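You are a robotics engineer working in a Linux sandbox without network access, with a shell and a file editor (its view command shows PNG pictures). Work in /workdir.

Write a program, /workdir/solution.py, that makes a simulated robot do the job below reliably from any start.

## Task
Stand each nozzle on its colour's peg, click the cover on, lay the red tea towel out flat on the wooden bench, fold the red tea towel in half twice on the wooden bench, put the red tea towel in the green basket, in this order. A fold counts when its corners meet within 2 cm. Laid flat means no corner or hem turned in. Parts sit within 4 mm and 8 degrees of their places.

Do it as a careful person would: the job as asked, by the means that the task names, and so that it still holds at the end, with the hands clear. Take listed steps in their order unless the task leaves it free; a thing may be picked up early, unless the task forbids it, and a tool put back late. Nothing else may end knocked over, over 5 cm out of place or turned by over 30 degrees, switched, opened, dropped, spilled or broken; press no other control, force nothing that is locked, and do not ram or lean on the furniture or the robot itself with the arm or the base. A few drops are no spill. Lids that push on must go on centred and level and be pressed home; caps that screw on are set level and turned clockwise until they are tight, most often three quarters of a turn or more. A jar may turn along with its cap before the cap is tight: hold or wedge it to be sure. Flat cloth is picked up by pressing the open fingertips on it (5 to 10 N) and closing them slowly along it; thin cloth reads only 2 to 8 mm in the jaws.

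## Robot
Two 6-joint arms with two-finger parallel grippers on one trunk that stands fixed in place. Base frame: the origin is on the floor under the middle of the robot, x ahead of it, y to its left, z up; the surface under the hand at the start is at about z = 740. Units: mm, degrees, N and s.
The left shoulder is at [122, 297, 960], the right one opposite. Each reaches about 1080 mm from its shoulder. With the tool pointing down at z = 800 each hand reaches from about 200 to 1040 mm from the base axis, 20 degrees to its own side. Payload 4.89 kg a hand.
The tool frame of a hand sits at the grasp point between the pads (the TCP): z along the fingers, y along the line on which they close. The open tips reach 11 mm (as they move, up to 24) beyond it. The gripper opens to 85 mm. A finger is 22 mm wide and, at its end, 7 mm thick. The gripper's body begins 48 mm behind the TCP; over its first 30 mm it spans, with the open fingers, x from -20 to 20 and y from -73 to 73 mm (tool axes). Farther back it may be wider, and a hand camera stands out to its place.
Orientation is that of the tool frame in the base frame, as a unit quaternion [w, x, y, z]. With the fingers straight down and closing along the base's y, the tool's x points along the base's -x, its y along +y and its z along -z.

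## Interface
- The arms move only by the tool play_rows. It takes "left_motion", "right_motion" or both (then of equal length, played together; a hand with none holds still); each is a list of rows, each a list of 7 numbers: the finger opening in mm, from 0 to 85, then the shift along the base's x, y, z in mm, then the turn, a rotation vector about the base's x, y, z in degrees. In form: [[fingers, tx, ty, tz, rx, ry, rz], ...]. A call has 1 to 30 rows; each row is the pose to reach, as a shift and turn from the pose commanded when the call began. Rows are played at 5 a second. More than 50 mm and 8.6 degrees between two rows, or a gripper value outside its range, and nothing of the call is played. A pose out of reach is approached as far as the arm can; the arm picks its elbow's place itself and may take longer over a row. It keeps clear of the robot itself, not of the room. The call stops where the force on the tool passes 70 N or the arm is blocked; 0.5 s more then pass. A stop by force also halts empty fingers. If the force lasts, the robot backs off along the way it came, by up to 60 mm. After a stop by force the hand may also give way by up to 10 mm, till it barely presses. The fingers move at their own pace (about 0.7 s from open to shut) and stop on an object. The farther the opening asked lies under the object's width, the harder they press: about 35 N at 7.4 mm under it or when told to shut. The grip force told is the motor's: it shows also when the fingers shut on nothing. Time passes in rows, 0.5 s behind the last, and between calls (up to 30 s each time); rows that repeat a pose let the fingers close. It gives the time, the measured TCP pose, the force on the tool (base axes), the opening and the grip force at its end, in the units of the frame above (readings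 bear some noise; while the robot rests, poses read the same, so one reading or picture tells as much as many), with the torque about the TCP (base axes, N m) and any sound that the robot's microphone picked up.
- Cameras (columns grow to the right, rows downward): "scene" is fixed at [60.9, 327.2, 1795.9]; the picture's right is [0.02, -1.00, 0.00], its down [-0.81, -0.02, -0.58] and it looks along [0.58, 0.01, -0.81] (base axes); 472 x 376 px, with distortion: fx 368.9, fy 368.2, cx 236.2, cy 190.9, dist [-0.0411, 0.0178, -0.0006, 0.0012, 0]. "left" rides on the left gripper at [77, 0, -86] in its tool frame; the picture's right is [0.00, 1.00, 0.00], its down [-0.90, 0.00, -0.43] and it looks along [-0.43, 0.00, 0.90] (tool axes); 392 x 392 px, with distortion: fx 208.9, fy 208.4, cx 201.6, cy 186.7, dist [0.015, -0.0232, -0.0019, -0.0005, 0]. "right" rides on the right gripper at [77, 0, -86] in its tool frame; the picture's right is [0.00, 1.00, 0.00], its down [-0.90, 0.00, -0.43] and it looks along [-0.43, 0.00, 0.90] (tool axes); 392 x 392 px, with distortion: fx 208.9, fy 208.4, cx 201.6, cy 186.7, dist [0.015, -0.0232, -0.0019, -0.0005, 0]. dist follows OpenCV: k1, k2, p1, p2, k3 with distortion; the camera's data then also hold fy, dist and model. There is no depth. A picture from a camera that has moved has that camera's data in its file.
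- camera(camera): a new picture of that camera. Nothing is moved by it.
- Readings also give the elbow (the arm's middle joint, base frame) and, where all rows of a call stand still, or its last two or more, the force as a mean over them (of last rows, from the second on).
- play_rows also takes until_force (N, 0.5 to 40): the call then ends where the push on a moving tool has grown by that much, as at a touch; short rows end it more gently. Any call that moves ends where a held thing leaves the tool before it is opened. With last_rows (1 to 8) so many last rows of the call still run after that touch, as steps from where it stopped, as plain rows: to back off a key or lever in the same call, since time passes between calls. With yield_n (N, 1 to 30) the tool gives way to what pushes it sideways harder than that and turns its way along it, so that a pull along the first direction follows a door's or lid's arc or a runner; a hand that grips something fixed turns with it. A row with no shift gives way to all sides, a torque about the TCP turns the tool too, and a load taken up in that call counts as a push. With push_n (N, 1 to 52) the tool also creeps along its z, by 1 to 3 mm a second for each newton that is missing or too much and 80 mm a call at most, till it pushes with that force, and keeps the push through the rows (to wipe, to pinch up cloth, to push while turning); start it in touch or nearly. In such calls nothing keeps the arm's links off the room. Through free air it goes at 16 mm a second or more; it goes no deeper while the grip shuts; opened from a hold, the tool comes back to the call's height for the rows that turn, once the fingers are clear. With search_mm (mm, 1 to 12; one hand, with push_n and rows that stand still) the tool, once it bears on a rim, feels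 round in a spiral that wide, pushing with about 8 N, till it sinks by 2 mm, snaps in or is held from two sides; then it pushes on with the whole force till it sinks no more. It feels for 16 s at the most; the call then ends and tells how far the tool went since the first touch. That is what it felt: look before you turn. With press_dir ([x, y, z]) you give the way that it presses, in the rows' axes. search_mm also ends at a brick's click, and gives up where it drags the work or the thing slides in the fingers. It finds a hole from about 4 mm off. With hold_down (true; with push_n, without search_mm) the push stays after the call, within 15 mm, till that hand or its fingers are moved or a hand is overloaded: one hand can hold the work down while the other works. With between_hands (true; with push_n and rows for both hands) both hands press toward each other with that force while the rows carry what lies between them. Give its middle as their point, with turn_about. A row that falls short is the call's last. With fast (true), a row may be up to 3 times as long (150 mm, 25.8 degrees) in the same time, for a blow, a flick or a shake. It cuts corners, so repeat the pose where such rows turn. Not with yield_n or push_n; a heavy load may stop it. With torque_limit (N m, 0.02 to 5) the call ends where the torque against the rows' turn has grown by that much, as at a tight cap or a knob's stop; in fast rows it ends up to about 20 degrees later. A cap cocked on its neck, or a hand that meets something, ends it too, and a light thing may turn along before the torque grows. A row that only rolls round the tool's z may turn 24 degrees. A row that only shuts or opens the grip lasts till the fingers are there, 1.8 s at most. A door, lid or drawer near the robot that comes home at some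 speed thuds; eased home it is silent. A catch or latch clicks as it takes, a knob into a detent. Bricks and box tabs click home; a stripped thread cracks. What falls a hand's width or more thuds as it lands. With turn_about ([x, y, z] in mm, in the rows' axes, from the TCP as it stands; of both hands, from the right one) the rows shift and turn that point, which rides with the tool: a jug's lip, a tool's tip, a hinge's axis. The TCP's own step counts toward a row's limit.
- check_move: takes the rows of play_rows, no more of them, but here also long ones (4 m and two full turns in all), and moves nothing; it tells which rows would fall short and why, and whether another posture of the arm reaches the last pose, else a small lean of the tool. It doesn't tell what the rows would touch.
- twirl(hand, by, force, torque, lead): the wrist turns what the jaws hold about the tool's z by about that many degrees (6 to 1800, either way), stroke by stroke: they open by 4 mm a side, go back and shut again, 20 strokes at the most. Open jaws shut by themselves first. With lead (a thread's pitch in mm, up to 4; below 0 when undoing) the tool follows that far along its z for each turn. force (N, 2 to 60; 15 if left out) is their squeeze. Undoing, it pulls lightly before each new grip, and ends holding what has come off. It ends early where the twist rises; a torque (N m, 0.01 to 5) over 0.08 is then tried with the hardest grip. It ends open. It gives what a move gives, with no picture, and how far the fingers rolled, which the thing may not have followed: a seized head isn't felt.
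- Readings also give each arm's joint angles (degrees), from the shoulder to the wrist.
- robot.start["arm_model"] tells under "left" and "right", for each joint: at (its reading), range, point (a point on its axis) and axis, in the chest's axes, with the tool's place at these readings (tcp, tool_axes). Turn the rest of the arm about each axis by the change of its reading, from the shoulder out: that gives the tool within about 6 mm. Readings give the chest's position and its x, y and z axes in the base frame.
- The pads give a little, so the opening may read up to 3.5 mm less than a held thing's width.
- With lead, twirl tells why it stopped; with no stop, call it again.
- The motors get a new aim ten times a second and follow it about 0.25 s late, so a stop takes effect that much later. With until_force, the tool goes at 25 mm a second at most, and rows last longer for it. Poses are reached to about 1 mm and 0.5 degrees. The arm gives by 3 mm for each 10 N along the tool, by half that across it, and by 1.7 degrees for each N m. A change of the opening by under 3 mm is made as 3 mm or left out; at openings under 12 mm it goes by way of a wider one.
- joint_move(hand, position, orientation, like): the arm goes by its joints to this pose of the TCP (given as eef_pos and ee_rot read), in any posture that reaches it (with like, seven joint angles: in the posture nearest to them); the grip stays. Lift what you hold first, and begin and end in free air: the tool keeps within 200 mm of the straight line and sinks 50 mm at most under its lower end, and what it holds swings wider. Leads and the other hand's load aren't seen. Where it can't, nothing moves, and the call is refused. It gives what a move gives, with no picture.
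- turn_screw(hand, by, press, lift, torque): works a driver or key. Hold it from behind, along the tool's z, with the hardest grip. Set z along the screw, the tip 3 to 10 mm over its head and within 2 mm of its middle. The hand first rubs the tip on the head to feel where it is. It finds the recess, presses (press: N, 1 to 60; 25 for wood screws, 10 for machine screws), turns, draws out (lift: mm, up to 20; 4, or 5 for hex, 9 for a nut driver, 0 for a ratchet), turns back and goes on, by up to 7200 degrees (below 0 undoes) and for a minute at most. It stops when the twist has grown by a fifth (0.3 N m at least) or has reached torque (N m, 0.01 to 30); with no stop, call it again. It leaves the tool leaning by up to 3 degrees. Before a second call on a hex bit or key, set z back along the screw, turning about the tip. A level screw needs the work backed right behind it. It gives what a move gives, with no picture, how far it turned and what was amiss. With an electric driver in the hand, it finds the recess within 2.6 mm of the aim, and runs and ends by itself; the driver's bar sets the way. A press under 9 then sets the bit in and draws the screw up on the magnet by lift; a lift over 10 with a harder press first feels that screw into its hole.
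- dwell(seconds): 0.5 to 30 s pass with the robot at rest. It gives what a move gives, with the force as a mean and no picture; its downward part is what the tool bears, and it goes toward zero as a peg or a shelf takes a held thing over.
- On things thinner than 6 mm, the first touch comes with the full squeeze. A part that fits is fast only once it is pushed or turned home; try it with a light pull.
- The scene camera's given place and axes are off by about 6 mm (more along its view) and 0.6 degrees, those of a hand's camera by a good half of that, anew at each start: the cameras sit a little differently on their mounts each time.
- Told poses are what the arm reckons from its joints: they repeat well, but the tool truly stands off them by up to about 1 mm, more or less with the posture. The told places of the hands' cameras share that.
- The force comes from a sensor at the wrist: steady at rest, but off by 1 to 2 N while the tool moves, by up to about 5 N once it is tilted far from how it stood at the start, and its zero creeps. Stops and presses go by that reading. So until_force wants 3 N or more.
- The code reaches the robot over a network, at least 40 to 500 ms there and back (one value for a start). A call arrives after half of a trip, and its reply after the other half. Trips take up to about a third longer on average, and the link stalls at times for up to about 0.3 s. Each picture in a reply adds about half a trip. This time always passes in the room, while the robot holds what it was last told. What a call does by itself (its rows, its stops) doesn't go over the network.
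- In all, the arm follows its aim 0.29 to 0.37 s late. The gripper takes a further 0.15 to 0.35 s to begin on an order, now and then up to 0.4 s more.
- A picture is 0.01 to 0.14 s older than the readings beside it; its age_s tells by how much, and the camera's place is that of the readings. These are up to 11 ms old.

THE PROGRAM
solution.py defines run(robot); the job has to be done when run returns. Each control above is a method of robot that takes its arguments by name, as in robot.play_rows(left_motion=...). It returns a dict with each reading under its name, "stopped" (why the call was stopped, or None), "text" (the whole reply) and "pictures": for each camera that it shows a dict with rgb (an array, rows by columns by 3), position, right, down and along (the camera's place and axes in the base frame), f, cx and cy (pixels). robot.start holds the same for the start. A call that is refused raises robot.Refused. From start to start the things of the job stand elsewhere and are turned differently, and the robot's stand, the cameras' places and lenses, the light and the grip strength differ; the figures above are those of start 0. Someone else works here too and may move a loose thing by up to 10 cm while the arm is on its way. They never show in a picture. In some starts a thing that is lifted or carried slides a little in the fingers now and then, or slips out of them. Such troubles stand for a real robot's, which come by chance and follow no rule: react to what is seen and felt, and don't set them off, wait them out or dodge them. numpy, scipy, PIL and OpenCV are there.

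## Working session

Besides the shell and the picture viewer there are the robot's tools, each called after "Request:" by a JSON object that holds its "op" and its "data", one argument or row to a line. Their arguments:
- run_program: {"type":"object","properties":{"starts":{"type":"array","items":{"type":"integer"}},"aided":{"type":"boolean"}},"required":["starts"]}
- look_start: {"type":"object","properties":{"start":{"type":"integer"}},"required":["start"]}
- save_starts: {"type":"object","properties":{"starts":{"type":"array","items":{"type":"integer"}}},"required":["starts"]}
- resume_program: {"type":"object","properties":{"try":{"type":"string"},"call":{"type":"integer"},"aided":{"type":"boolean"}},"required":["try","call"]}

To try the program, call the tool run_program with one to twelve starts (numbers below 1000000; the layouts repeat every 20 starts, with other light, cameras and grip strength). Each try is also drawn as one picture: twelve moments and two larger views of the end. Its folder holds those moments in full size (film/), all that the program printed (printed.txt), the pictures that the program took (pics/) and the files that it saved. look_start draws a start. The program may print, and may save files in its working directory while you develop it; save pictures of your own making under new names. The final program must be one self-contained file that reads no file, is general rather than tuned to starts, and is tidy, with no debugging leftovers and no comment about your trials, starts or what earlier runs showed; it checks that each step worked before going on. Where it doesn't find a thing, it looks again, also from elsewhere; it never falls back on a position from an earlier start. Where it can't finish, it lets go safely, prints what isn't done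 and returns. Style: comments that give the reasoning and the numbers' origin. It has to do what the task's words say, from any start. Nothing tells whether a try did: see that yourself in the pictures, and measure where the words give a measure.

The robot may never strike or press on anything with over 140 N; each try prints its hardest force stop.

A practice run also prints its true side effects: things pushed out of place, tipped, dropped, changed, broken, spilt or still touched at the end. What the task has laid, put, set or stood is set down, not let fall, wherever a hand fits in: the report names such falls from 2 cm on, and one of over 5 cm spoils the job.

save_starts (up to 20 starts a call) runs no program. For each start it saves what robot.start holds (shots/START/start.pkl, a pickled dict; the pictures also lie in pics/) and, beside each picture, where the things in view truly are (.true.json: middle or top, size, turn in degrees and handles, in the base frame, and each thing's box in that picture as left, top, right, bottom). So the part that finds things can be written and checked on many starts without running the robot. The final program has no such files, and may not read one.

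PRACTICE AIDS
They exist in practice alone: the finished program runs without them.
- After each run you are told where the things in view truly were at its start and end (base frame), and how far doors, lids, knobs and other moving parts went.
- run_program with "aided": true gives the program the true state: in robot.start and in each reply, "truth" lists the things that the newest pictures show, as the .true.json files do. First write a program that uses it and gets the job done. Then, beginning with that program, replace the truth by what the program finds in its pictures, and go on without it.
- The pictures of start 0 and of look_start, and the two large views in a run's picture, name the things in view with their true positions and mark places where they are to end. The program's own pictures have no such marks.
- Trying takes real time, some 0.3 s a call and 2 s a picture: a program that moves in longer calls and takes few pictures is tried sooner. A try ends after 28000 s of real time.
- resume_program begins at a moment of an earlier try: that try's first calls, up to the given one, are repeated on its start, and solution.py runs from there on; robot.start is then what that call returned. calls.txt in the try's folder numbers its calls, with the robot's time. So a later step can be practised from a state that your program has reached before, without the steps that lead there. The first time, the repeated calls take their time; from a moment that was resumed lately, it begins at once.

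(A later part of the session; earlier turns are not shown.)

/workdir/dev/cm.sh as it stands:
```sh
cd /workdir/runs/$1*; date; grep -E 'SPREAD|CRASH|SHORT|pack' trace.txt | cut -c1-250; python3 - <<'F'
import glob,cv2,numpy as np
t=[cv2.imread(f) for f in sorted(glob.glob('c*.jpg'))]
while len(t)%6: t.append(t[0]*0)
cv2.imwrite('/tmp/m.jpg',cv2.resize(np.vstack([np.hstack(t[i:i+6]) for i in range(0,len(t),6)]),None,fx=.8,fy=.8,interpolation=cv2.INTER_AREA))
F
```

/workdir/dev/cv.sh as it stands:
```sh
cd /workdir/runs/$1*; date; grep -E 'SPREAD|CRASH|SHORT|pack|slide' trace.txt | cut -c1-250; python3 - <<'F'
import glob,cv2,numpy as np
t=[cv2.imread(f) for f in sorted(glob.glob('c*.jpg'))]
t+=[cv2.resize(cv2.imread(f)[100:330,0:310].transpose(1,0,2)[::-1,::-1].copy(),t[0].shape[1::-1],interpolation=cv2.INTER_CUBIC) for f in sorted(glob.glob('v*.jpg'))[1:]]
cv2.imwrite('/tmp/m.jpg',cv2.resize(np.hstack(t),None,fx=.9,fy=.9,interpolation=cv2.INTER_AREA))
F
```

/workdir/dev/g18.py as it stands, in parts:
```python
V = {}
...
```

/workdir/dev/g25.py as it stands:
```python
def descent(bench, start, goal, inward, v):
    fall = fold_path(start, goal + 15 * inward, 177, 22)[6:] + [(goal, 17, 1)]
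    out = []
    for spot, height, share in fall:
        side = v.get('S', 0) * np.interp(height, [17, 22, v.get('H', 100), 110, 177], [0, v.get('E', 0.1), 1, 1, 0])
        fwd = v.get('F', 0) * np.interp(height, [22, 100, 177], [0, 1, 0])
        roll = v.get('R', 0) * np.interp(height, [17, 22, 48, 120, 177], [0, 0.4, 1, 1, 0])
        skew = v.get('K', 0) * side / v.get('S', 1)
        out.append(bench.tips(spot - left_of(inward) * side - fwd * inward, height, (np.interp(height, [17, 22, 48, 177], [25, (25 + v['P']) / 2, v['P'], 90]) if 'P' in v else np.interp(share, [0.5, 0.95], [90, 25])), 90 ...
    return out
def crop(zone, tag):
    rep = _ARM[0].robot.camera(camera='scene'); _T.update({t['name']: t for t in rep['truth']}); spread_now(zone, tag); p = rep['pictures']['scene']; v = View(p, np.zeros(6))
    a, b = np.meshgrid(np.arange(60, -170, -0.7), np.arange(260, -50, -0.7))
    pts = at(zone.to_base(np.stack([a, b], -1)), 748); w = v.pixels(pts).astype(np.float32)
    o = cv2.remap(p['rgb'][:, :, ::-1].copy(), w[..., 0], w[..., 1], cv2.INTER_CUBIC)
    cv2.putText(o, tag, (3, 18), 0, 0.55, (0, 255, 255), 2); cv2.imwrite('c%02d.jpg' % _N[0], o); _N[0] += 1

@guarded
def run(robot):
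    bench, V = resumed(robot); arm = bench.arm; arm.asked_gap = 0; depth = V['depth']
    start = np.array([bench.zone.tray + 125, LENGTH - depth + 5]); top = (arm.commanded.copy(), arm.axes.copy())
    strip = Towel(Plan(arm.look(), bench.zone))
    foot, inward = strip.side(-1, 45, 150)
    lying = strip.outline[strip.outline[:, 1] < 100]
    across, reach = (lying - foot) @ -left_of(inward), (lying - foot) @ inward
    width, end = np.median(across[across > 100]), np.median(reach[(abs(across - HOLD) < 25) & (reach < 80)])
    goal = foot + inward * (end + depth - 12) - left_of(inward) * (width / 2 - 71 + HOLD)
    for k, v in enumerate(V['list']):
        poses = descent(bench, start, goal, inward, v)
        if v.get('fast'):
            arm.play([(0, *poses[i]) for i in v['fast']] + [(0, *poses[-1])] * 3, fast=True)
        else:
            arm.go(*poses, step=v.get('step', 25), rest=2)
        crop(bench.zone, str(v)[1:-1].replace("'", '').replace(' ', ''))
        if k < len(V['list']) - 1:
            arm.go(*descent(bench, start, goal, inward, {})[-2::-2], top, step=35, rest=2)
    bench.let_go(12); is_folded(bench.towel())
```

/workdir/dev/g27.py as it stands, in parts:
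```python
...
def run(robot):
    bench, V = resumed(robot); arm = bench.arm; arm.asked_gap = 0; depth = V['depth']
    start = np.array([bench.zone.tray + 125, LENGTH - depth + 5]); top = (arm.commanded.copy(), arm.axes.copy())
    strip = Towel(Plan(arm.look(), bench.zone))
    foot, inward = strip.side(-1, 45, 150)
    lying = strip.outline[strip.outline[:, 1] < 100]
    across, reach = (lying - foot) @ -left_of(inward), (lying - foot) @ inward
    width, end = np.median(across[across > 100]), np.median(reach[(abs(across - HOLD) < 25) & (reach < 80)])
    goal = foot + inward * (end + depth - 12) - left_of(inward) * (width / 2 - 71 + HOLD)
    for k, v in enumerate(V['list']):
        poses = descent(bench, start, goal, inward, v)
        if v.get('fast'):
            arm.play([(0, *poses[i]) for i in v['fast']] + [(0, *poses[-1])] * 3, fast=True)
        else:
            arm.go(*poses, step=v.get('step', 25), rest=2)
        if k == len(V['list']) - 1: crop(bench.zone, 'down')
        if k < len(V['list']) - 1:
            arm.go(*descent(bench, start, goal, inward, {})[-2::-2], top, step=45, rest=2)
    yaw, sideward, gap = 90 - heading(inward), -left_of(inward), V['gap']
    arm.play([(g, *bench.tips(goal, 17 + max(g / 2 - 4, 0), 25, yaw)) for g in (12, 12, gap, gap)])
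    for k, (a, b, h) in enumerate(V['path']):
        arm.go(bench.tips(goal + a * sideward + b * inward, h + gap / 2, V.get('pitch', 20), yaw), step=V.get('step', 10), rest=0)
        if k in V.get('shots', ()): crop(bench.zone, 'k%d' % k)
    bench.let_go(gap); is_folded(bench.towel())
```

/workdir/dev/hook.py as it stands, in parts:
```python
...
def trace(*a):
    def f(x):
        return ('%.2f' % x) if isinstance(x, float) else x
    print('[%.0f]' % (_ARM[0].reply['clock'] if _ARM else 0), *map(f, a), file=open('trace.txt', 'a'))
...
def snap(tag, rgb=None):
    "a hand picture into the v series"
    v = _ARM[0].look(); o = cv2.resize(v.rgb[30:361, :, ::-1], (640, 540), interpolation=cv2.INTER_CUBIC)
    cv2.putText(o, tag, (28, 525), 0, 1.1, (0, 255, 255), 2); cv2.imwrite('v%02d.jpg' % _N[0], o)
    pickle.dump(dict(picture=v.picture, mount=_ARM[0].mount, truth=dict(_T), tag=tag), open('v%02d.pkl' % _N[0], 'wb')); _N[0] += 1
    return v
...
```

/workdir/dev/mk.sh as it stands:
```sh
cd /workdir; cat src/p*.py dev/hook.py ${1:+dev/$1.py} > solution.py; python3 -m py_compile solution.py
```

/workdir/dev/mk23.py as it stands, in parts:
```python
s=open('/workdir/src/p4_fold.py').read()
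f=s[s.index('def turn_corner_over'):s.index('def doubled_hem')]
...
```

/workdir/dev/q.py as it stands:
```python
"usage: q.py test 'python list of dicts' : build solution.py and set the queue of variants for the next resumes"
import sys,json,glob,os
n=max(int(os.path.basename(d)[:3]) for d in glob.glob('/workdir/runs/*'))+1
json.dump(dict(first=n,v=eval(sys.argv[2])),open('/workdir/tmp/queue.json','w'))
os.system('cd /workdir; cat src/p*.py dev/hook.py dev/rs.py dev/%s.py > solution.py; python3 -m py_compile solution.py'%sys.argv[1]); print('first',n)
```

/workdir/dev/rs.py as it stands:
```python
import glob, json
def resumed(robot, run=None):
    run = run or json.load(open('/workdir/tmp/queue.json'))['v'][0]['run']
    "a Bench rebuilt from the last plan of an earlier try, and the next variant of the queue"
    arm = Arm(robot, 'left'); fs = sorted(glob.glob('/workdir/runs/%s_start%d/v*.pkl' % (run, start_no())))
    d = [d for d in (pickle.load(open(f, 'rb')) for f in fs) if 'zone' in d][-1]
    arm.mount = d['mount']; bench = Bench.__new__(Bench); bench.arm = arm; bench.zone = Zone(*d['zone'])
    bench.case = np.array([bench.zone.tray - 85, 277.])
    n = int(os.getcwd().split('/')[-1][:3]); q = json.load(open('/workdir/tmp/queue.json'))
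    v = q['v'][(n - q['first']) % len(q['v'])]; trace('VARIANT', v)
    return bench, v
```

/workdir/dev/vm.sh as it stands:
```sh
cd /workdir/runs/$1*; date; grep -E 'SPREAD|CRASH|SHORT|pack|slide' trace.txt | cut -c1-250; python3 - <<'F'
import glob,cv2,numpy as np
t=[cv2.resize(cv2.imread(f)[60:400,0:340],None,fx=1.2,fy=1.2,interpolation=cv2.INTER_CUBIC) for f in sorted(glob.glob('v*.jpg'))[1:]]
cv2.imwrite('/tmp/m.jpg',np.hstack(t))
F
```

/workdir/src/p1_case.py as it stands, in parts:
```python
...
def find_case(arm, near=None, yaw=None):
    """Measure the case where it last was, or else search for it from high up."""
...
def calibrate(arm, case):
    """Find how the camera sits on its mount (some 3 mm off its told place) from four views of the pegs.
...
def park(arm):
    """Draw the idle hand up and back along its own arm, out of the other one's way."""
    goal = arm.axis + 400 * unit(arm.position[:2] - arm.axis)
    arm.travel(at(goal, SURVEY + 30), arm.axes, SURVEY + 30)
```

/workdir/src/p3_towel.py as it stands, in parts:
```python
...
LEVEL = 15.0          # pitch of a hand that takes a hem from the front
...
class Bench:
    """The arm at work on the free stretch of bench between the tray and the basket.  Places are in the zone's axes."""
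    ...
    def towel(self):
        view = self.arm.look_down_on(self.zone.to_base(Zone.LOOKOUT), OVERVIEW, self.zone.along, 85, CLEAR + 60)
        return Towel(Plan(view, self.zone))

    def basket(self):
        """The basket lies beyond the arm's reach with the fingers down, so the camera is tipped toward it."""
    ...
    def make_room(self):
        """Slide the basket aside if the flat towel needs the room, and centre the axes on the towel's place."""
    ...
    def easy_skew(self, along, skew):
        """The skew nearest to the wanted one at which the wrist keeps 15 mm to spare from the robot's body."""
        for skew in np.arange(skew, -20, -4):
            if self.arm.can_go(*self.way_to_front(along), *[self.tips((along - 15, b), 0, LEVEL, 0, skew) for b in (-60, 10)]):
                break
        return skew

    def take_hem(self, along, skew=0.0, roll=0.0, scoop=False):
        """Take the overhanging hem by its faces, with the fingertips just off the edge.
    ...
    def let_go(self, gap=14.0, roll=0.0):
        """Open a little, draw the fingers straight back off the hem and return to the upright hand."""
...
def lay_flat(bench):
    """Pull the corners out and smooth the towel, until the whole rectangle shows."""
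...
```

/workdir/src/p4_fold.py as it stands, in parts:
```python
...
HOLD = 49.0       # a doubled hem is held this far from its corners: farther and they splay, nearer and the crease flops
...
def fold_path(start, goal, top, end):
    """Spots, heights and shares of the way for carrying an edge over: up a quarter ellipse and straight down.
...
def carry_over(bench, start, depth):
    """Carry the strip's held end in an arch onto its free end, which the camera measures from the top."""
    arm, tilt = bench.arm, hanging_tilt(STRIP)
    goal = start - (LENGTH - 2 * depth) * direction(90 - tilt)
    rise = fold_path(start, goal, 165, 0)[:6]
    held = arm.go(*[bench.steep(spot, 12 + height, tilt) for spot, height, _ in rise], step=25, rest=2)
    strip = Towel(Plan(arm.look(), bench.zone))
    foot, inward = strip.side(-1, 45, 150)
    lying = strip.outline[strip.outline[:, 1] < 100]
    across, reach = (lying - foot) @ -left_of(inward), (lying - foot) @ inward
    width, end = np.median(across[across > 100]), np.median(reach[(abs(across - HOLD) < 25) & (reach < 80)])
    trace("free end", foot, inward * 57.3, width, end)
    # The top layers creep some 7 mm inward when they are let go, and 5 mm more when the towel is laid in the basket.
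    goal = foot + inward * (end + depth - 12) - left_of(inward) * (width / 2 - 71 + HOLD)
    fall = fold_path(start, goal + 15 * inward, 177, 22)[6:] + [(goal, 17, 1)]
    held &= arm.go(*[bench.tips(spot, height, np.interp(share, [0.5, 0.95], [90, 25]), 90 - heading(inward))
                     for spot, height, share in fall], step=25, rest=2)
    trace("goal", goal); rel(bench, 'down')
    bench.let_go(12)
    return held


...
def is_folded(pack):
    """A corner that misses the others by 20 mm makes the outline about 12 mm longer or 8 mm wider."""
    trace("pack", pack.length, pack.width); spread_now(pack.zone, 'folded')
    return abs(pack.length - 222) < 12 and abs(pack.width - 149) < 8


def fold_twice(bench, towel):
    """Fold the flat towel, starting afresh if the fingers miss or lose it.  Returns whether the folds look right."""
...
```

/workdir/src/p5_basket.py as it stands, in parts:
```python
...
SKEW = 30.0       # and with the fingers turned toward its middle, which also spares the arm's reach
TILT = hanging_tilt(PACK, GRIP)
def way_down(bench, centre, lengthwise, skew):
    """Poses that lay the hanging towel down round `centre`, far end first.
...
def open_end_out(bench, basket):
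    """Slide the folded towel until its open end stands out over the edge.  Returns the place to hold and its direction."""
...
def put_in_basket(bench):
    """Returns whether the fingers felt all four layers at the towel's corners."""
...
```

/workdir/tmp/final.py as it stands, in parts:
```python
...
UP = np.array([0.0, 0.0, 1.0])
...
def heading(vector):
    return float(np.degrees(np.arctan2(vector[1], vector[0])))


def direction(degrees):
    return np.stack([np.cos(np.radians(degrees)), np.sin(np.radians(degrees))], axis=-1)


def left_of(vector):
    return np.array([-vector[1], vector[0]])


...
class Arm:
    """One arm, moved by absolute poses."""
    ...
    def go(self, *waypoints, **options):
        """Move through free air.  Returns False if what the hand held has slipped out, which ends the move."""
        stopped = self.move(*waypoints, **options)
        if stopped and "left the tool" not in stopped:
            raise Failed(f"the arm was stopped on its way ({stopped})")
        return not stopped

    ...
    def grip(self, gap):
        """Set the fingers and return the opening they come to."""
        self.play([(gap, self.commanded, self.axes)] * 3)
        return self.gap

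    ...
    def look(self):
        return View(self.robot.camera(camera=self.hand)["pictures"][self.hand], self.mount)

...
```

Request:
{"op": "resume_program", "data": {
  "try": "154_start98",
  "call": 126,
  "aided": true
}}

```text
start 98: the program ran to its end; ended at 330 s after 23 calls; force stops 0; side effects: none; picture: runs/160_start98/film.png
truly, at the start (base frame, mm): red piping nozzle middle [477.0, 197.0, 766.0], turned -135.0 degrees; orange piping nozzle middle [368.0, 222.0, 766.0], turned -135.0 degrees; yellow piping nozzle middle [544.0, 130.0, 766.0], turned -135.0 degrees; green piping nozzle middle [410.0, 264.0, 766.0], turned -135.0 degrees; blue piping nozzle middle [502.0, 88.0, 766.0], turned -135.0 degrees; purple piping nozzle middle [435.0, 155.0, 766.0], turned -135.0 degrees; case cover middle [504.0, 334.0, 784.0], turned -135.0 degrees; red tea towel middle [741.0, 460.0, 759.0], its own corners [[838.0, 461.0, 741.0], [822.0, 387.0, 741.0], [622.0, 502.0, 741.0], [749.0, 606.0, 741.0]], 26% lying open; wooden bench top [890.0, 327.0, 740.0], turned -135.0 degrees; towel basket top [974.0, 676.0, 744.0], turned -159.0 degrees; nozzle tray middle [511.0, 231.0, 746.0], turned -135.0 degrees; nozzle case middle [614.0, 224.0, 765.0], turned -135.0 degrees; nozzle leaflet middle [891.0, -49.0, 873.0], turned -139.0 degrees
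truly, at the end (base frame, mm): red piping nozzle middle [477.0, 197.0, 766.0], turned -135.0 degrees; orange piping nozzle middle [368.0, 222.0, 766.0], turned -135.0 degrees; yellow piping nozzle middle [544.0, 130.0, 766.0], turned -135.0 degrees; green piping nozzle middle [410.0, 264.0, 766.0], turned -135.0 degrees; blue piping nozzle middle [502.0, 88.0, 766.0], turned -135.0 degrees; purple piping nozzle middle [435.0, 155.0, 766.0], turned -135.0 degrees; case cover middle [504.0, 334.0, 784.0], turned -135.0 degrees; red tea towel middle [627.0, 507.0, 745.0], its own corners [[490.0, 494.0, 741.0], [489.0, 490.0, 742.0], [538.0, 556.0, 742.0], [534.0, 509.0, 745.0]], 29% lying open; wooden bench top [890.0, 327.0, 740.0], turned -135.0 degrees; towel basket top [986.0, 686.0, 744.0], turned -160.0 degrees; nozzle case middle [614.0, 224.0, 765.0], turned -135.0 degrees
```

```bash
sh /workdir/dev/cv.sh 160; python3 -c "
import cv2;i=cv2.imread('/tmp/m.jpg');cv2.imwrite('/tmp/m.jpg',cv2.resize(i,None,fx=.85,fy=.85,interpolation=cv2.INTER_AREA))"
```

```text
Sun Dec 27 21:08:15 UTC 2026
[276] SPREAD S:110,H:74,K:-25 65 65 [[-146, -2, 2], [-150, 1, 3], [-87, -17, 5], [-105, 9, 3]] 0.27 35
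[285] SPREAD S:110,H:74,K:-25 81 81 [[-160, -3, 1], [-164, 0, 2], [-84, -14, 3], [-125, 12, 12]] 0.28 30
[293] SPREAD S:110,H:74 78 78 [[-160, -2, 1], [-164, 0, 2], [-88, -17, 5], [-126, 11, 8]] 0.28 32
[303] SPREAD S:110,H:74,K:-25,P:90 39 44 [[-161, -3, 1], [-165, -1, 2], [-131, 8, 15], [-128, 12, 23]] 0.28 30
[312] SPREAD S:110,H:74,K:-45,F:15 82 82 [[-161, -3, 1], [-165, 0, 2], [-84, -12, 3], [-119, 15, 4]] 0.28 31
[321] SPREAD S:110,H:48,K:-30,E:0.2 82 82 [[-163, -3, 1], [-166, -1, 2], [-85, -14, 3], [-120, 15, 5]] 0.29 31
[330] pack 216.18 181.00
[330] SPREAD folded 82 82 [[-163, -3, 1], [-166, -1, 2], [-85, -13, 2], [-121, 17, 5]] 0.29 31
```

View /tmp/m.jpg

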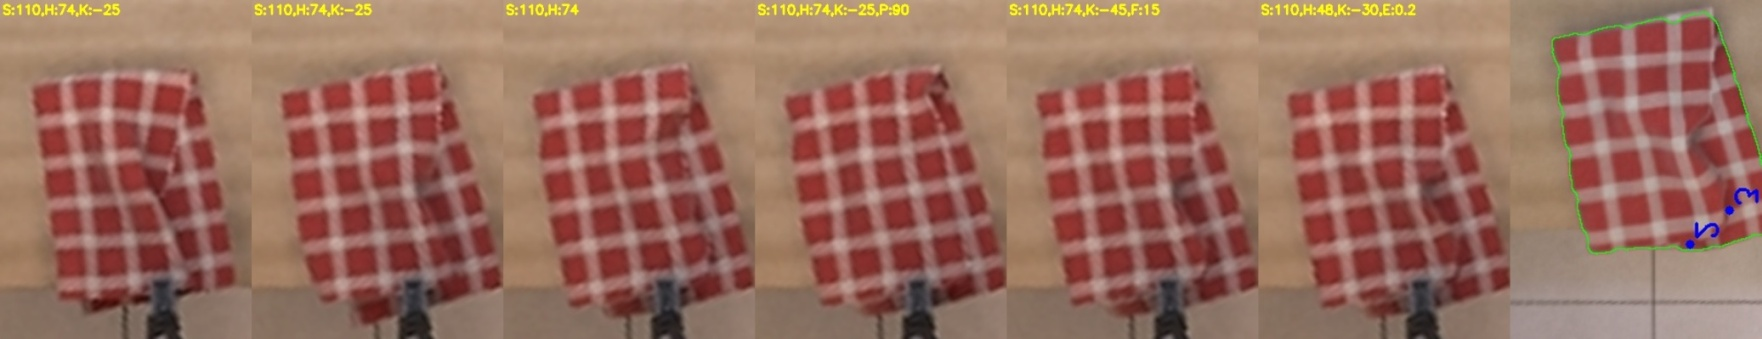

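```bash
cd /workdir && sed -n '/^class Zone/,$p' src/p2_see.py | sed -n '1,175p'
```

```text
class Zone:
    """Axes on the bench.  The first runs along the front edge, away from the robot; the second leads inward."""

    FIRST, SHAPE = np.array([-330, -120]), (940, 720)      # the part that plans show, at 1 mm a pixel
    LOOKOUT = np.array([-90.0, 215.0])                     # where the camera stands to see all of the flat towel

    def __init__(self, origin, inward, tray=-300.0):
        self.origin, self.inward, self.along = np.asarray(origin, float), inward, inward + 90
        self.tray = tray                                   # how far along the edge the tray reaches
        self.axes = direction(np.array([self.along, self.inward]))
        self.grid = self.to_base(self.FIRST + np.moveaxis(np.indices(self.SHAPE), 0, -1))

    @classmethod
    def seen_from(cls, xy, yaw):
        """Stand-in axes for a camera at xy with this heading, while the bench's edge is not known."""
        return cls(xy - cls.LOOKOUT @ direction(np.array([yaw, yaw - 90])), yaw - 90)

    def to_base(self, local):
        return self.origin + np.asarray(local, float) @ self.axes

    def to_local(self, xy):
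        return (np.asarray(xy, float)[..., :2] - self.origin) @ self.axes.T

    def points(self, mask):
        return np.argwhere(mask) + self.FIRST.astype(float)

    def pick(self, image, local, order=1):
        """Values of a plan's image at points of the zone."""
        where = np.moveaxis(np.atleast_2d(local) - self.FIRST, -1, 0)
        return ndimage.map_coordinates(image, where, order=order).reshape(np.shape(local)[:-1])


class Plan:
    """A view redrawn from above and sorted by colour ratios, which shade does not change.

    Against the wood, log(red / green) is 0.7 higher on the towel's checks and 0.5 lower on the basket, and
    log(green / blue) is some 0.2 lower all over the towel and on the floor.  Cloth is sought where `within` is true.
    """

    def __init__(self, view, zone, z=CLOTH, within=True):
        self.view, self.zone = view, zone
        self.rgb = view.sample(view.rgb, at(zone.grid, z))
        self.seen = ~grown(~self.rgb.any(axis=2), 4)
        self.light = np.log(cv2.GaussianBlur(self.rgb.astype(np.float32), (0, 0), 1.3) + 6)
        red, yellow = self.light[..., 0] - self.light[..., 1], self.light[..., 1] - self.light[..., 2]
        red -= np.median(red[self.seen])
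        yellow -= np.percentile(yellow[self.seen & (np.abs(red) < 0.15)], 75)
        # Bench and floor, without what is coloured and without the black fingers.
        green = self.light[..., 1]
        self.plain = self.seen & ~grown((np.abs(red) > 0.25) | (green < np.median(green[self.seen]) - 0.7), 8)
        self.green = opened(self.seen & (red < -0.3), 3)
        # The pink stripes count only next to the checks, and a blurred edge only up to half its height.
        pink = (red - yellow) * within
        checks = largest_patch(closed(opened(self.seen & (pink > 0.5) & (red > 0.2), 1), 11))
        stripes = (red > 0.07) & (pink > 0.26) & (pink > 0.5 * cv2.dilate(pink, disc(3))) & grown(checks, 18)
        self.cloth = largest_patch(closed(checks | opened(stripes, 1), 9))


def box_round(points):
    """Centre, lengthwise direction (leading inward), length and width of the least rectangle round points."""
    centre, (first, second), angle = cv2.minAreaRect(np.asarray(points, np.float32))
    lengthwise = direction(angle if first > second else angle + 90)
    return np.array(centre), lengthwise * (1 if lengthwise[1] > 0 else -1), max(first, second), min(first, second)


class Towel:
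    """The towel's outline in the zone's axes."""

    def __init__(self, plan, least=0.08):
        self.plan, self.zone = plan, plan.zone
        self.share = plan.cloth.sum() / (WIDTH * LENGTH)
        if self.share < least:
            raise Failed("the towel was not found")
        self.depth = cv2.distanceTransform(plan.cloth.astype(np.uint8), cv2.DIST_L2, 5)
        self.outline = self.zone.points(plan.cloth & (self.depth < 1.5))
        self.centre, self.lengthwise, self.length, self.width = box_round(self.outline)
        self.crosswise = -left_of(self.lengthwise)
        self.corners = np.array([self.corner(signs) for signs in CORNERS])

    def inside(self, local):
        """How far points lie inside the outline."""
        return self.zone.pick(self.depth, local, order=0)

    def side(self, sign, start, stop):
        """A line through the near (-1) or far (1) side of the outline between two distances from the edge.

        Returns the point at which it meets the edge, and its direction, leading inward.
        """
        rows = [row for row in np.arange(int(start), stop, 3) if (self.outline[:, 1] == row).any()]
        if len(rows) < 8:
            raise Failed("the towel does not lie as expected")
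        slope, offset = np.polyfit(rows, [sign * (sign * self.outline[self.outline[:, 1] == row, 0]).max() for row in rows], 1)
        return np.array([offset, 0.0]), unit([slope, 1])

    def corner(self, signs):
        """The outermost point toward a corner of the box, without the mask's rounding and the picture's blur."""
        ways = signs[:, None] * np.array([self.crosswise, self.lengthwise])
        reach = self.outline @ ways.T
        near = distance(reach, reach[np.argmax(reach.sum(axis=1))]) < 12
        return (reach[near].max(axis=0) - [0.5, 2]) @ ways


def front_edge(plans, around, case, robot):
    """A point on the bench's edge near `around` and the heading into the bench, both in the base frame.

    Of the lines that part the case from the robot, it is the strongest one that two plans show in the same place.
    Joints and shadows on the floor lie lower, so they shift from one plan to the other.
    """
    zone = plans[0].zone
    near = plans[0].plain & plans[1].plain & (distance(zone.grid, around) < 330)
    near[1::2] = near[:, 1::2] = False
    first, second = [np.stack(np.gradient(cv2.GaussianBlur(plan.light, (0, 0), 2), axis=(0, 1)), axis=-1)[near] @ zone.axes
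                     for plan in plans]
    cells, offsets, best = zone.grid[near] - around, np.arange(-330.0, 331, 2), (0.0, 0.0, 0.0)
    for inward in range(360):
        way = direction(inward)
        parts = ((robot - around) @ way < offsets - 80) & (offsets < (case - around) @ way - 80)
        if parts.any():
            # The edge changes the log of the light by 0.02 to 0.05 a millimetre, the grain by a tenth of that.
            shared = np.minimum((first @ way * (second @ way)).sum(axis=1) / 0.03 ** 2, 1)
            rows = np.round((cells @ way + 330) / 2).astype(int)
            score = parts * np.bincount(rows, shared, 331) / (np.bincount(rows, minlength=331) + 40)
            best = max(best, (score.max(), offsets[np.argmax(score)], inward))
    score, offset, inward = best
    trace("edge", score, offset, inward)
    if score < 0.15:
        raise Failed("the bench's edge was not found")
    return refine_edge(plans[0], around + offset * direction(inward), inward)


def refine_edge(plan, point, inward):
    """Fit a rough edge to the steepest change of colour, station by station."""
    stations, steps = np.arange(-200.0, 201, 5), np.arange(-14.0, 14.1, 0.5)
    for _ in range(2):
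        across, along = direction(inward), direction(inward + 90)
        places = plan.zone.to_local(point + steps[None, :, None] * across + stations[:, None, None] * along)
        change = np.linalg.norm([ndimage.gaussian_filter(plan.zone.pick(channel, places), (1, 3), order=(0, 1))
                                 for channel in np.moveaxis(plan.light, -1, 0)], axis=0)
        free = plan.zone.pick(plan.plain.astype(float), places).min(axis=1) > 0.5
        good = free & (change.max(axis=1) > 0.005)
        if good.sum() < 20:
            raise Failed("the bench's edge was not found")
        found = steps[change.argmax(axis=1)][good]
        shift, slope = least_squares(lambda line: line[0] + line[1] * stations[good] - found, [0, 0], loss="cauchy").x
        point, inward = point + shift * across, inward - np.degrees(np.arctan(slope))
    return point, inward


def tray_side(plan, case):
    """How far along the edge the tray reaches.  The wood's grain runs that way, so only the rim draws a line."""
    places = np.stack(np.meshgrid(np.arange(case[0], case[0] + 190), case[1] + np.arange(-200.0, 40, 2)), axis=-1)
    slope = np.abs(ndimage.gaussian_filter1d(plan.zone.pick(plan.light[..., 1], places), 1.5, axis=1, order=1))
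    free = plan.zone.pick((plan.seen & ~grown(plan.cloth | ~plan.seen, 12)).astype(float), places) > 0.5
    lines = np.flatnonzero(((slope > 0.025) & free).sum(axis=0) > 0.6 * len(places))
    return case[0] + max(lines[-1] if len(lines) else 0, CASE_RADIUS + 10)


class Basket:
    """The basket's rim in the zone's axes, from a view that looks at it along the front edge."""

    def __init__(self, view, zone):
        self.view = view
        # The towel may hide its middle, so all large green patches on this side of the tray count.
        labels, _ = ndimage.label(Plan(view, zone, BENCH + BASKET_HEIGHT).green)
        green = zone.points((labels > 0) & (np.bincount(labels.ravel()) > 1500)[labels])
        green = green[green[:, 0] > zone.tray + 50]
        if len(green) < 0.2 * BASKET_SIZE.prod():
            raise Failed("the basket was not found")
        centre, self.lengthwise, length, width = box_round(green)
        self.crosswise = -left_of(self.lengthwise)
        if not (-10 < width - BASKET_SIZE[0] < 30 and abs(length - BASKET_SIZE[1]) < 15):
            raise Failed("the basket was not found")
        # The outside of the near wall widens the green patch, so the far side is the one to go by.
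        self.centre = centre + self.crosswise * (width - BASKET_SIZE[0]) / 2
        # Its corners are rounded to 25 mm.
```

```bash
cd /workdir && python3 - <<'E'
s=open('dev/g25.py').read()
s=s.replace("    bench.let_go(12); is_folded(bench.towel())\n","""    bench.let_go(12); is_folded(bench.towel())
    bench.basket_shift = 0
    relay(bench, V); is_folded(bench.towel())
    if V.get('all'): put_in_basket(bench)
""").replace("        crop(bench.zone, str(v)[1:-1].replace(\"'\", '').replace(' ', ''))\n","        if k == len(V['list']) - 1: crop(bench.zone, 'down')\n")
s=s.replace("@guarded","""def relay(bench, V):
    arm, tips = bench.arm, bench.tips
    hold, inward = open_end_out(bench, bench.basket())
    square = 90 - heading(inward)
    skew = bench.easy_skew(hold[0], SKEW + square)
    start = bench.take_hem(hold[0], skew)
    held = arm.go(tips(start, 14, LEVEL, 0, skew), tips(start + [0, 12], 45, LEVEL, 0, skew), step=10, rest=0)
    skew -= square
    lift = [tips(start + ahead * direction(90 - square - TILT), height, pitch, square + TILT, skew - TILT)
            for ahead, height, pitch in [(45, 110, 20), (110, 210, 30), (150, 300, 30)]]
    arm.go(*lift, step=20, rest=3); snap('hang')
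    centre = np.array([start[0] + 45, 125])
    poses = way_down(bench, centre, direction(90), skew)
    poses[-1] = tips(centre - 118 * direction(90 - TILT), 20, 35, TILT, skew - TILT)
    arm.go(poses[0], step=20, rest=5)
    arm.go(*poses[1:], step=15)
    arm.grip(16)
    back = arm.commanded - 45 * arm.axes[:, 2]
    arm.go((back, None), (back + 120 * UP, None), step=15, rest=0)

@guarded""")
open('dev/g28.py','w').write(s)
E
python3 dev/q.py g28 "[dict(run='144',depth=20.11,list=[dict(step=45),dict()])]"
```

```text
first 161
```

Request:
{"op": "resume_program", "data": {
  "try": "154_start98",
  "call": 126,
  "aided": true
}}

```text
start 98: the program ran to its end; ended at 355 s after 54 calls; force stops 0; side effects: none; picture: runs/161_start98/film.png
truly, at the start (base frame, mm): red piping nozzle middle [477.0, 197.0, 766.0], turned -135.0 degrees; orange piping nozzle middle [368.0, 222.0, 766.0], turned -135.0 degrees; yellow piping nozzle middle [544.0, 130.0, 766.0], turned -135.0 degrees; green piping nozzle middle [410.0, 264.0, 766.0], turned -135.0 degrees; blue piping nozzle middle [502.0, 88.0, 766.0], turned -135.0 degrees; purple piping nozzle middle [435.0, 155.0, 766.0], turned -135.0 degrees; case cover middle [504.0, 334.0, 784.0], turned -135.0 degrees; red tea towel middle [741.0, 460.0, 759.0], its own corners [[838.0, 461.0, 741.0], [822.0, 387.0, 741.0], [622.0, 502.0, 741.0], [749.0, 606.0, 741.0]], 26% lying open; wooden bench top [890.0, 327.0, 740.0], turned -135.0 degrees; towel basket top [974.0, 676.0, 744.0], turned -159.0 degrees; nozzle tray middle [511.0, 231.0, 746.0], turned -135.0 degrees; nozzle case middle [614.0, 224.0, 765.0], turned -135.0 degrees; nozzle leaflet middle [891.0, -49.0, 873.0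], turned -139.0 degrees
truly, at the end (base frame, mm): red piping nozzle middle [477.0, 197.0, 766.0], turned -135.0 degrees; orange piping nozzle middle [368.0, 222.0, 766.0], turned -135.0 degrees; yellow piping nozzle middle [544.0, 130.0, 766.0], turned -135.0 degrees; green piping nozzle middle [410.0, 264.0, 766.0], turned -135.0 degrees; blue piping nozzle middle [502.0, 88.0, 766.0], turned -135.0 degrees; purple piping nozzle middle [435.0, 155.0, 766.0], turned -135.0 degrees; case cover middle [504.0, 334.0, 784.0], turned -135.0 degrees; red tea towel middle [699.0, 548.0, 746.0], its own corners [[573.0, 570.0, 741.0], [573.0, 566.0, 742.0], [577.0, 569.0, 745.0], [582.0, 563.0, 755.0]], 24% lying open; wooden bench top [890.0, 327.0, 740.0], turned -135.0 degrees; towel basket top [986.0, 686.0, 744.0], turned -160.0 degrees; nozzle case middle [614.0, 224.0, 765.0], turned -135.0 degrees
```

```bash
sh /workdir/dev/vm.sh 161
```

```text
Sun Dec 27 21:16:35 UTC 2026
[283] SPREAD down 7 20 [[-129, -3, 1], [-132, -2, 2], [-133, -3, 12], [-132, 3, 20]] 0.26 26
[292] pack 220.28 150.72
[292] SPREAD folded 5 14 [[-129, -3, 1], [-132, -2, 2], [-132, -4, 6], [-131, 1, 14]] 0.26 26
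[304] slide [-29.1  91.3] [50.9 91.3] 6.24 0.00 None [-1.6 -0.9  5.8] [-0.7 -0.5 -3.3]
[315] slide [27.4 40.5] [27.4 33.7] -0.87 0.00 None [ 1.4 -0.8  5.1] [ 0.4 -0.2 -4.1]
[354] pack 216.52 155.39
[354] SPREAD folded 11 18 [[-50, 2, 1], [-53, 5, 2], [-48, 5, 5], [-49, 13, 15]] 0.24 31
```

View /tmp/m.jpg

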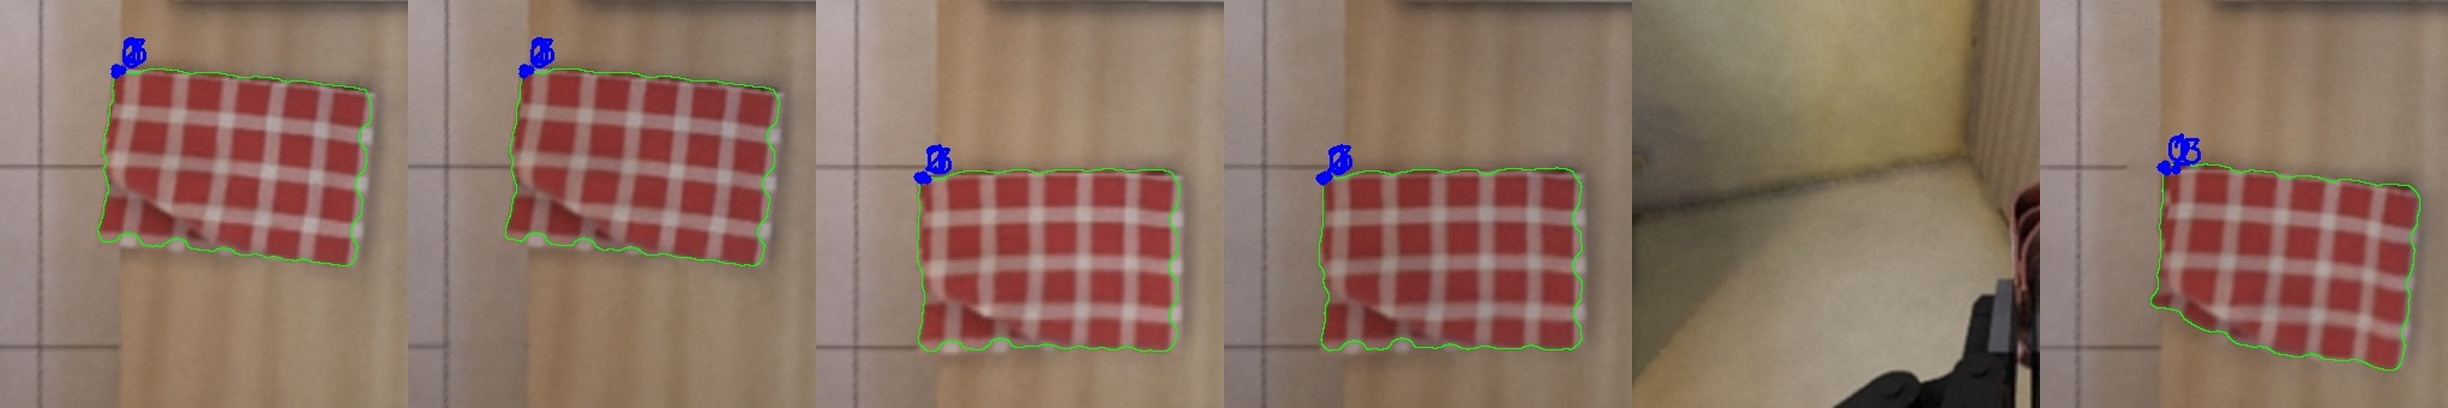

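```bash
cd /workdir && python3 - <<'E'
s=open('dev/g25.py').read()
s=s.replace("[17, 22, v.get('H', 100), 110, 177], [0, v.get('E', 0.1), 1, 1, 0])","[17, 22, v.get('H', 150), 177], [0, 0.05, 1, 1])")
s=s.replace("roll = v.get('R', 0) * np.interp(height, [17, 22, 48, 120, 177], [0, 0.4, 1, 1, 0])","roll = v.get('R', 0) * np.interp(height, [17, 22, 48, 120, 177], [0, 0.15, 1, 1, 0])")
s=s.replace("        if v.get('fast'):","""        if v.get('T'):
            mid = (start + goal) / 2
            arm.go(bench.tips(mid - v['T'] * left_of(inward), v.get('TH', 165), 90, 90 - heading(inward), v.get('TK', 0)), step=25, rest=3)
            im = arm.look().rgb[60:360, 85:315, ::-1]; cv2.imwrite('c%02d.jpg' % _N[0], cv2.resize(im, (329, 443))); _N[0] += 1
        if v.get('fast'):""")
s=s.replace("    bench.let_go(12); is_folded(bench.towel())\n","")
open('dev/g29.py','w').write(s)
E
python3 dev/q.py g29 "[dict(run='144',depth=20.11,list=[dict(step=45),dict(T=110,S=70,P=90),dict(T=110,TK=-30,S=70,P=90,R=40),dict(T=130,TH=185,TK=-30,S=100,H=125,P=90),dict(T=60,TK=-45,TH=200,S=60,H=125,P=90,R=40)])]"
```

```text
first 162
```

Request:
{"op": "resume_program", "data": {
  "try": "154_start98",
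  "call": 126,
  "aided": true
}}

```text
start 98: the program ran to its end; ended at 325 s after 23 calls; force stops 0; side effects: tips towel is still touched; picture: runs/162_start98/film.png
truly, at the start (base frame, mm): red piping nozzle middle [477.0, 197.0, 766.0], turned -135.0 degrees; orange piping nozzle middle [368.0, 222.0, 766.0], turned -135.0 degrees; yellow piping nozzle middle [544.0, 130.0, 766.0], turned -135.0 degrees; green piping nozzle middle [410.0, 264.0, 766.0], turned -135.0 degrees; blue piping nozzle middle [502.0, 88.0, 766.0], turned -135.0 degrees; purple piping nozzle middle [435.0, 155.0, 766.0], turned -135.0 degrees; case cover middle [504.0, 334.0, 784.0], turned -135.0 degrees; red tea towel middle [741.0, 460.0, 759.0], its own corners [[838.0, 461.0, 741.0], [822.0, 387.0, 741.0], [622.0, 502.0, 741.0], [749.0, 606.0, 741.0]], 26% lying open; wooden bench top [890.0, 327.0, 740.0], turned -135.0 degrees; towel basket top [974.0, 676.0, 744.0], turned -159.0 degrees; nozzle tray middle [511.0, 231.0, 746.0], turned -135.0 degrees; nozzle case middle [614.0, 224.0, 765.0], turned -135.0 degrees; nozzle leaflet middle [891.0, -49.0, 873.0], turned -139.0 degrees
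truly, at the end (base frame, mm): red piping nozzle middle [477.0, 197.0, 766.0], turned -135.0 degrees; orange piping nozzle middle [368.0, 222.0, 766.0], turned -135.0 degrees; yellow piping nozzle middle [544.0, 130.0, 766.0], turned -135.0 degrees; green piping nozzle middle [410.0, 264.0, 766.0], turned -135.0 degrees; blue piping nozzle middle [502.0, 88.0, 766.0], turned -135.0 degrees; purple piping nozzle middle [435.0, 155.0, 766.0], turned -135.0 degrees; case cover middle [504.0, 334.0, 784.0], turned -135.0 degrees; red tea towel middle [642.0, 505.0, 745.0], its own corners [[520.0, 508.0, 741.0], [519.0, 504.0, 742.0], [515.0, 512.0, 760.0], [520.0, 510.0, 765.0]], 25% lying open; wooden bench top [890.0, 327.0, 740.0], turned -135.0 degrees; towel basket top [986.0, 686.0, 744.0], turned -160.0 degrees; nozzle tray middle [511.0, 231.0, 746.0], turned -135.0 degrees; nozzle case middle [614.0, 224.0, 765.0], turned -135.0 degrees
```

```bash
sh /workdir/dev/cm.sh 162
```

```text
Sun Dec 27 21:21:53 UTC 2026
[275] SPREAD step:45 6 23 [[-127, 0, 1], [-131, 2, 2], [-132, 0, 20], [-130, 5, 23]] 0.26 23
[287] SPREAD T:110,S:70,P:90 7 24 [[-131, 7, 1], [-134, 10, 2], [-133, 3, 20], [-131, 7, 25]] 0.25 26
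[300] SPREAD T:110,TK:-30,S:70,P:90,R:40 7 24 [[-131, 7, 1], [-134, 10, 2], [-132, 3, 19], [-131, 7, 25]] 0.25 27
[312] SPREAD T:130,TH:185,TK:-30,S:100,H:125,P:90 8 30 [[-131, 8, 1], [-135, 10, 2], [-131, 10, 24], [-127, 11, 31]] 0.25 31
[325] SPREAD T:60,TK:-45,TH:200,S:60,H:125,P:90,R:40 9 24 [[-131, 8, 1], [-135, 10, 2], [-132, 2, 20], [-130, 7, 25]] 0.25 25
```

View /tmp/m.jpg

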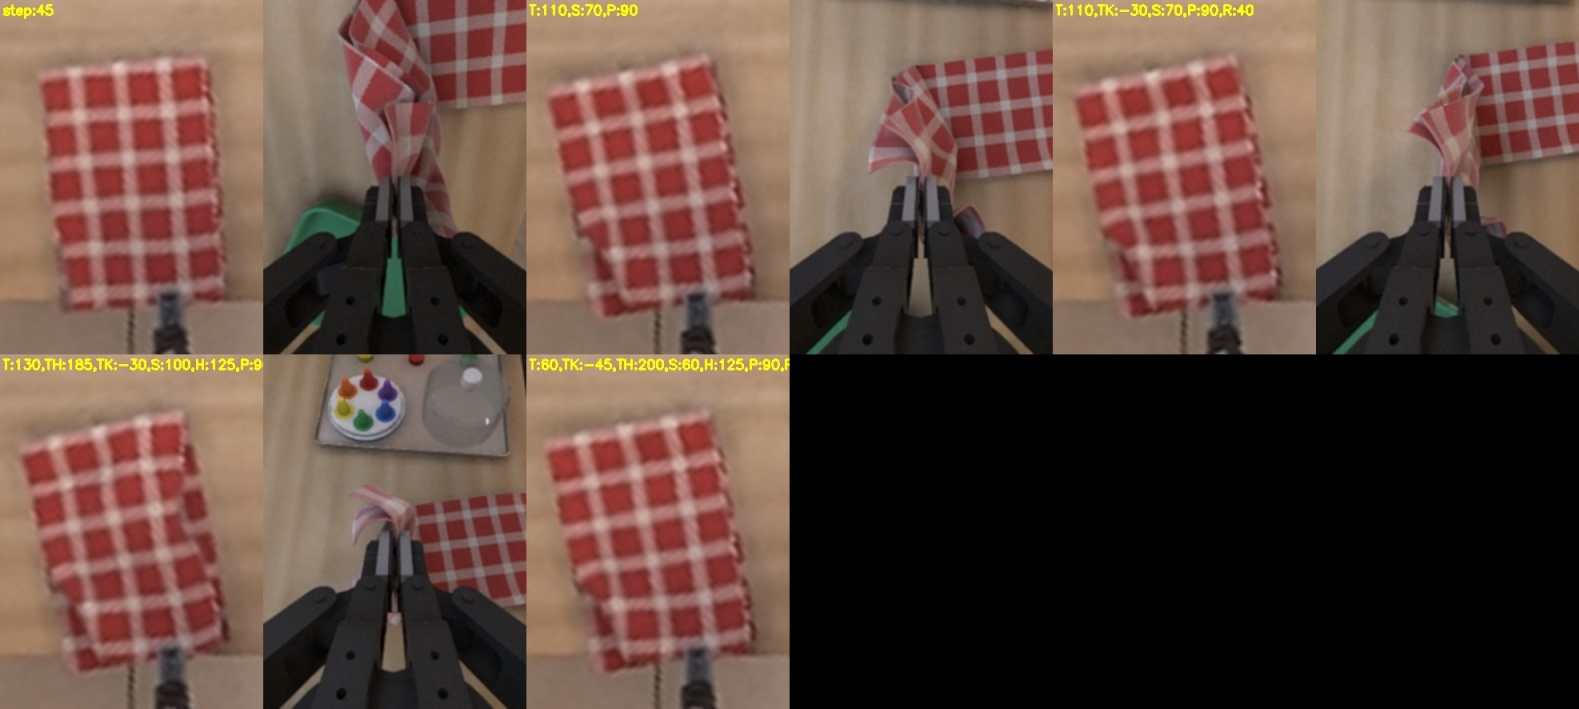

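```bash
cd /workdir && python3 - <<'E'
s=open('src/p4_fold.py').read()
old=s[s.index("    goal = foot + inward * (end + depth - 12)"):s.index('    trace("goal", goal)')]
new='''    goal = foot + inward * (end + depth - 15) - left_of(inward) * (width / 2 - 71 + HOLD)
    # The crease's end droops and lands first.  It trails instead of tucking under if the hand comes in from its side,
    # but a swing of 100 mm would roll the opposite hem under.  Upright fingers bend the held hem into a stiff flange.
    fall = [bench.tips(spot - left_of(inward) * np.interp(height, [17, 22, 100, 177], [0, 6, 65, 25]), height,
                       np.interp(height, [17, 22, 48], [25, 57, 90]), 90 - heading(inward))
            for spot, height, _ in fold_path(start, goal + 15 * inward, 177, 22)[6:] + [(goal, 17, 1)]]
    held &= arm.go(*fall, step=25, rest=2)
'''
open('src/p4_fold.py','w').write(s.replace(old,new))
E
cat > dev/t8.py <<'E'
@guarded
def run(robot):
    arm = Arm(robot, "left")
    park(Arm(robot, "right"))
    case = find_case(arm); calibrate(arm, case); case = find_case(arm, case.centre)
    bench = Bench(arm, case)
    bench.make_room()
    fold_twice(bench, lay_flat(bench))
E
sh dev/mk.sh t8
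```

```text
(no output)
```

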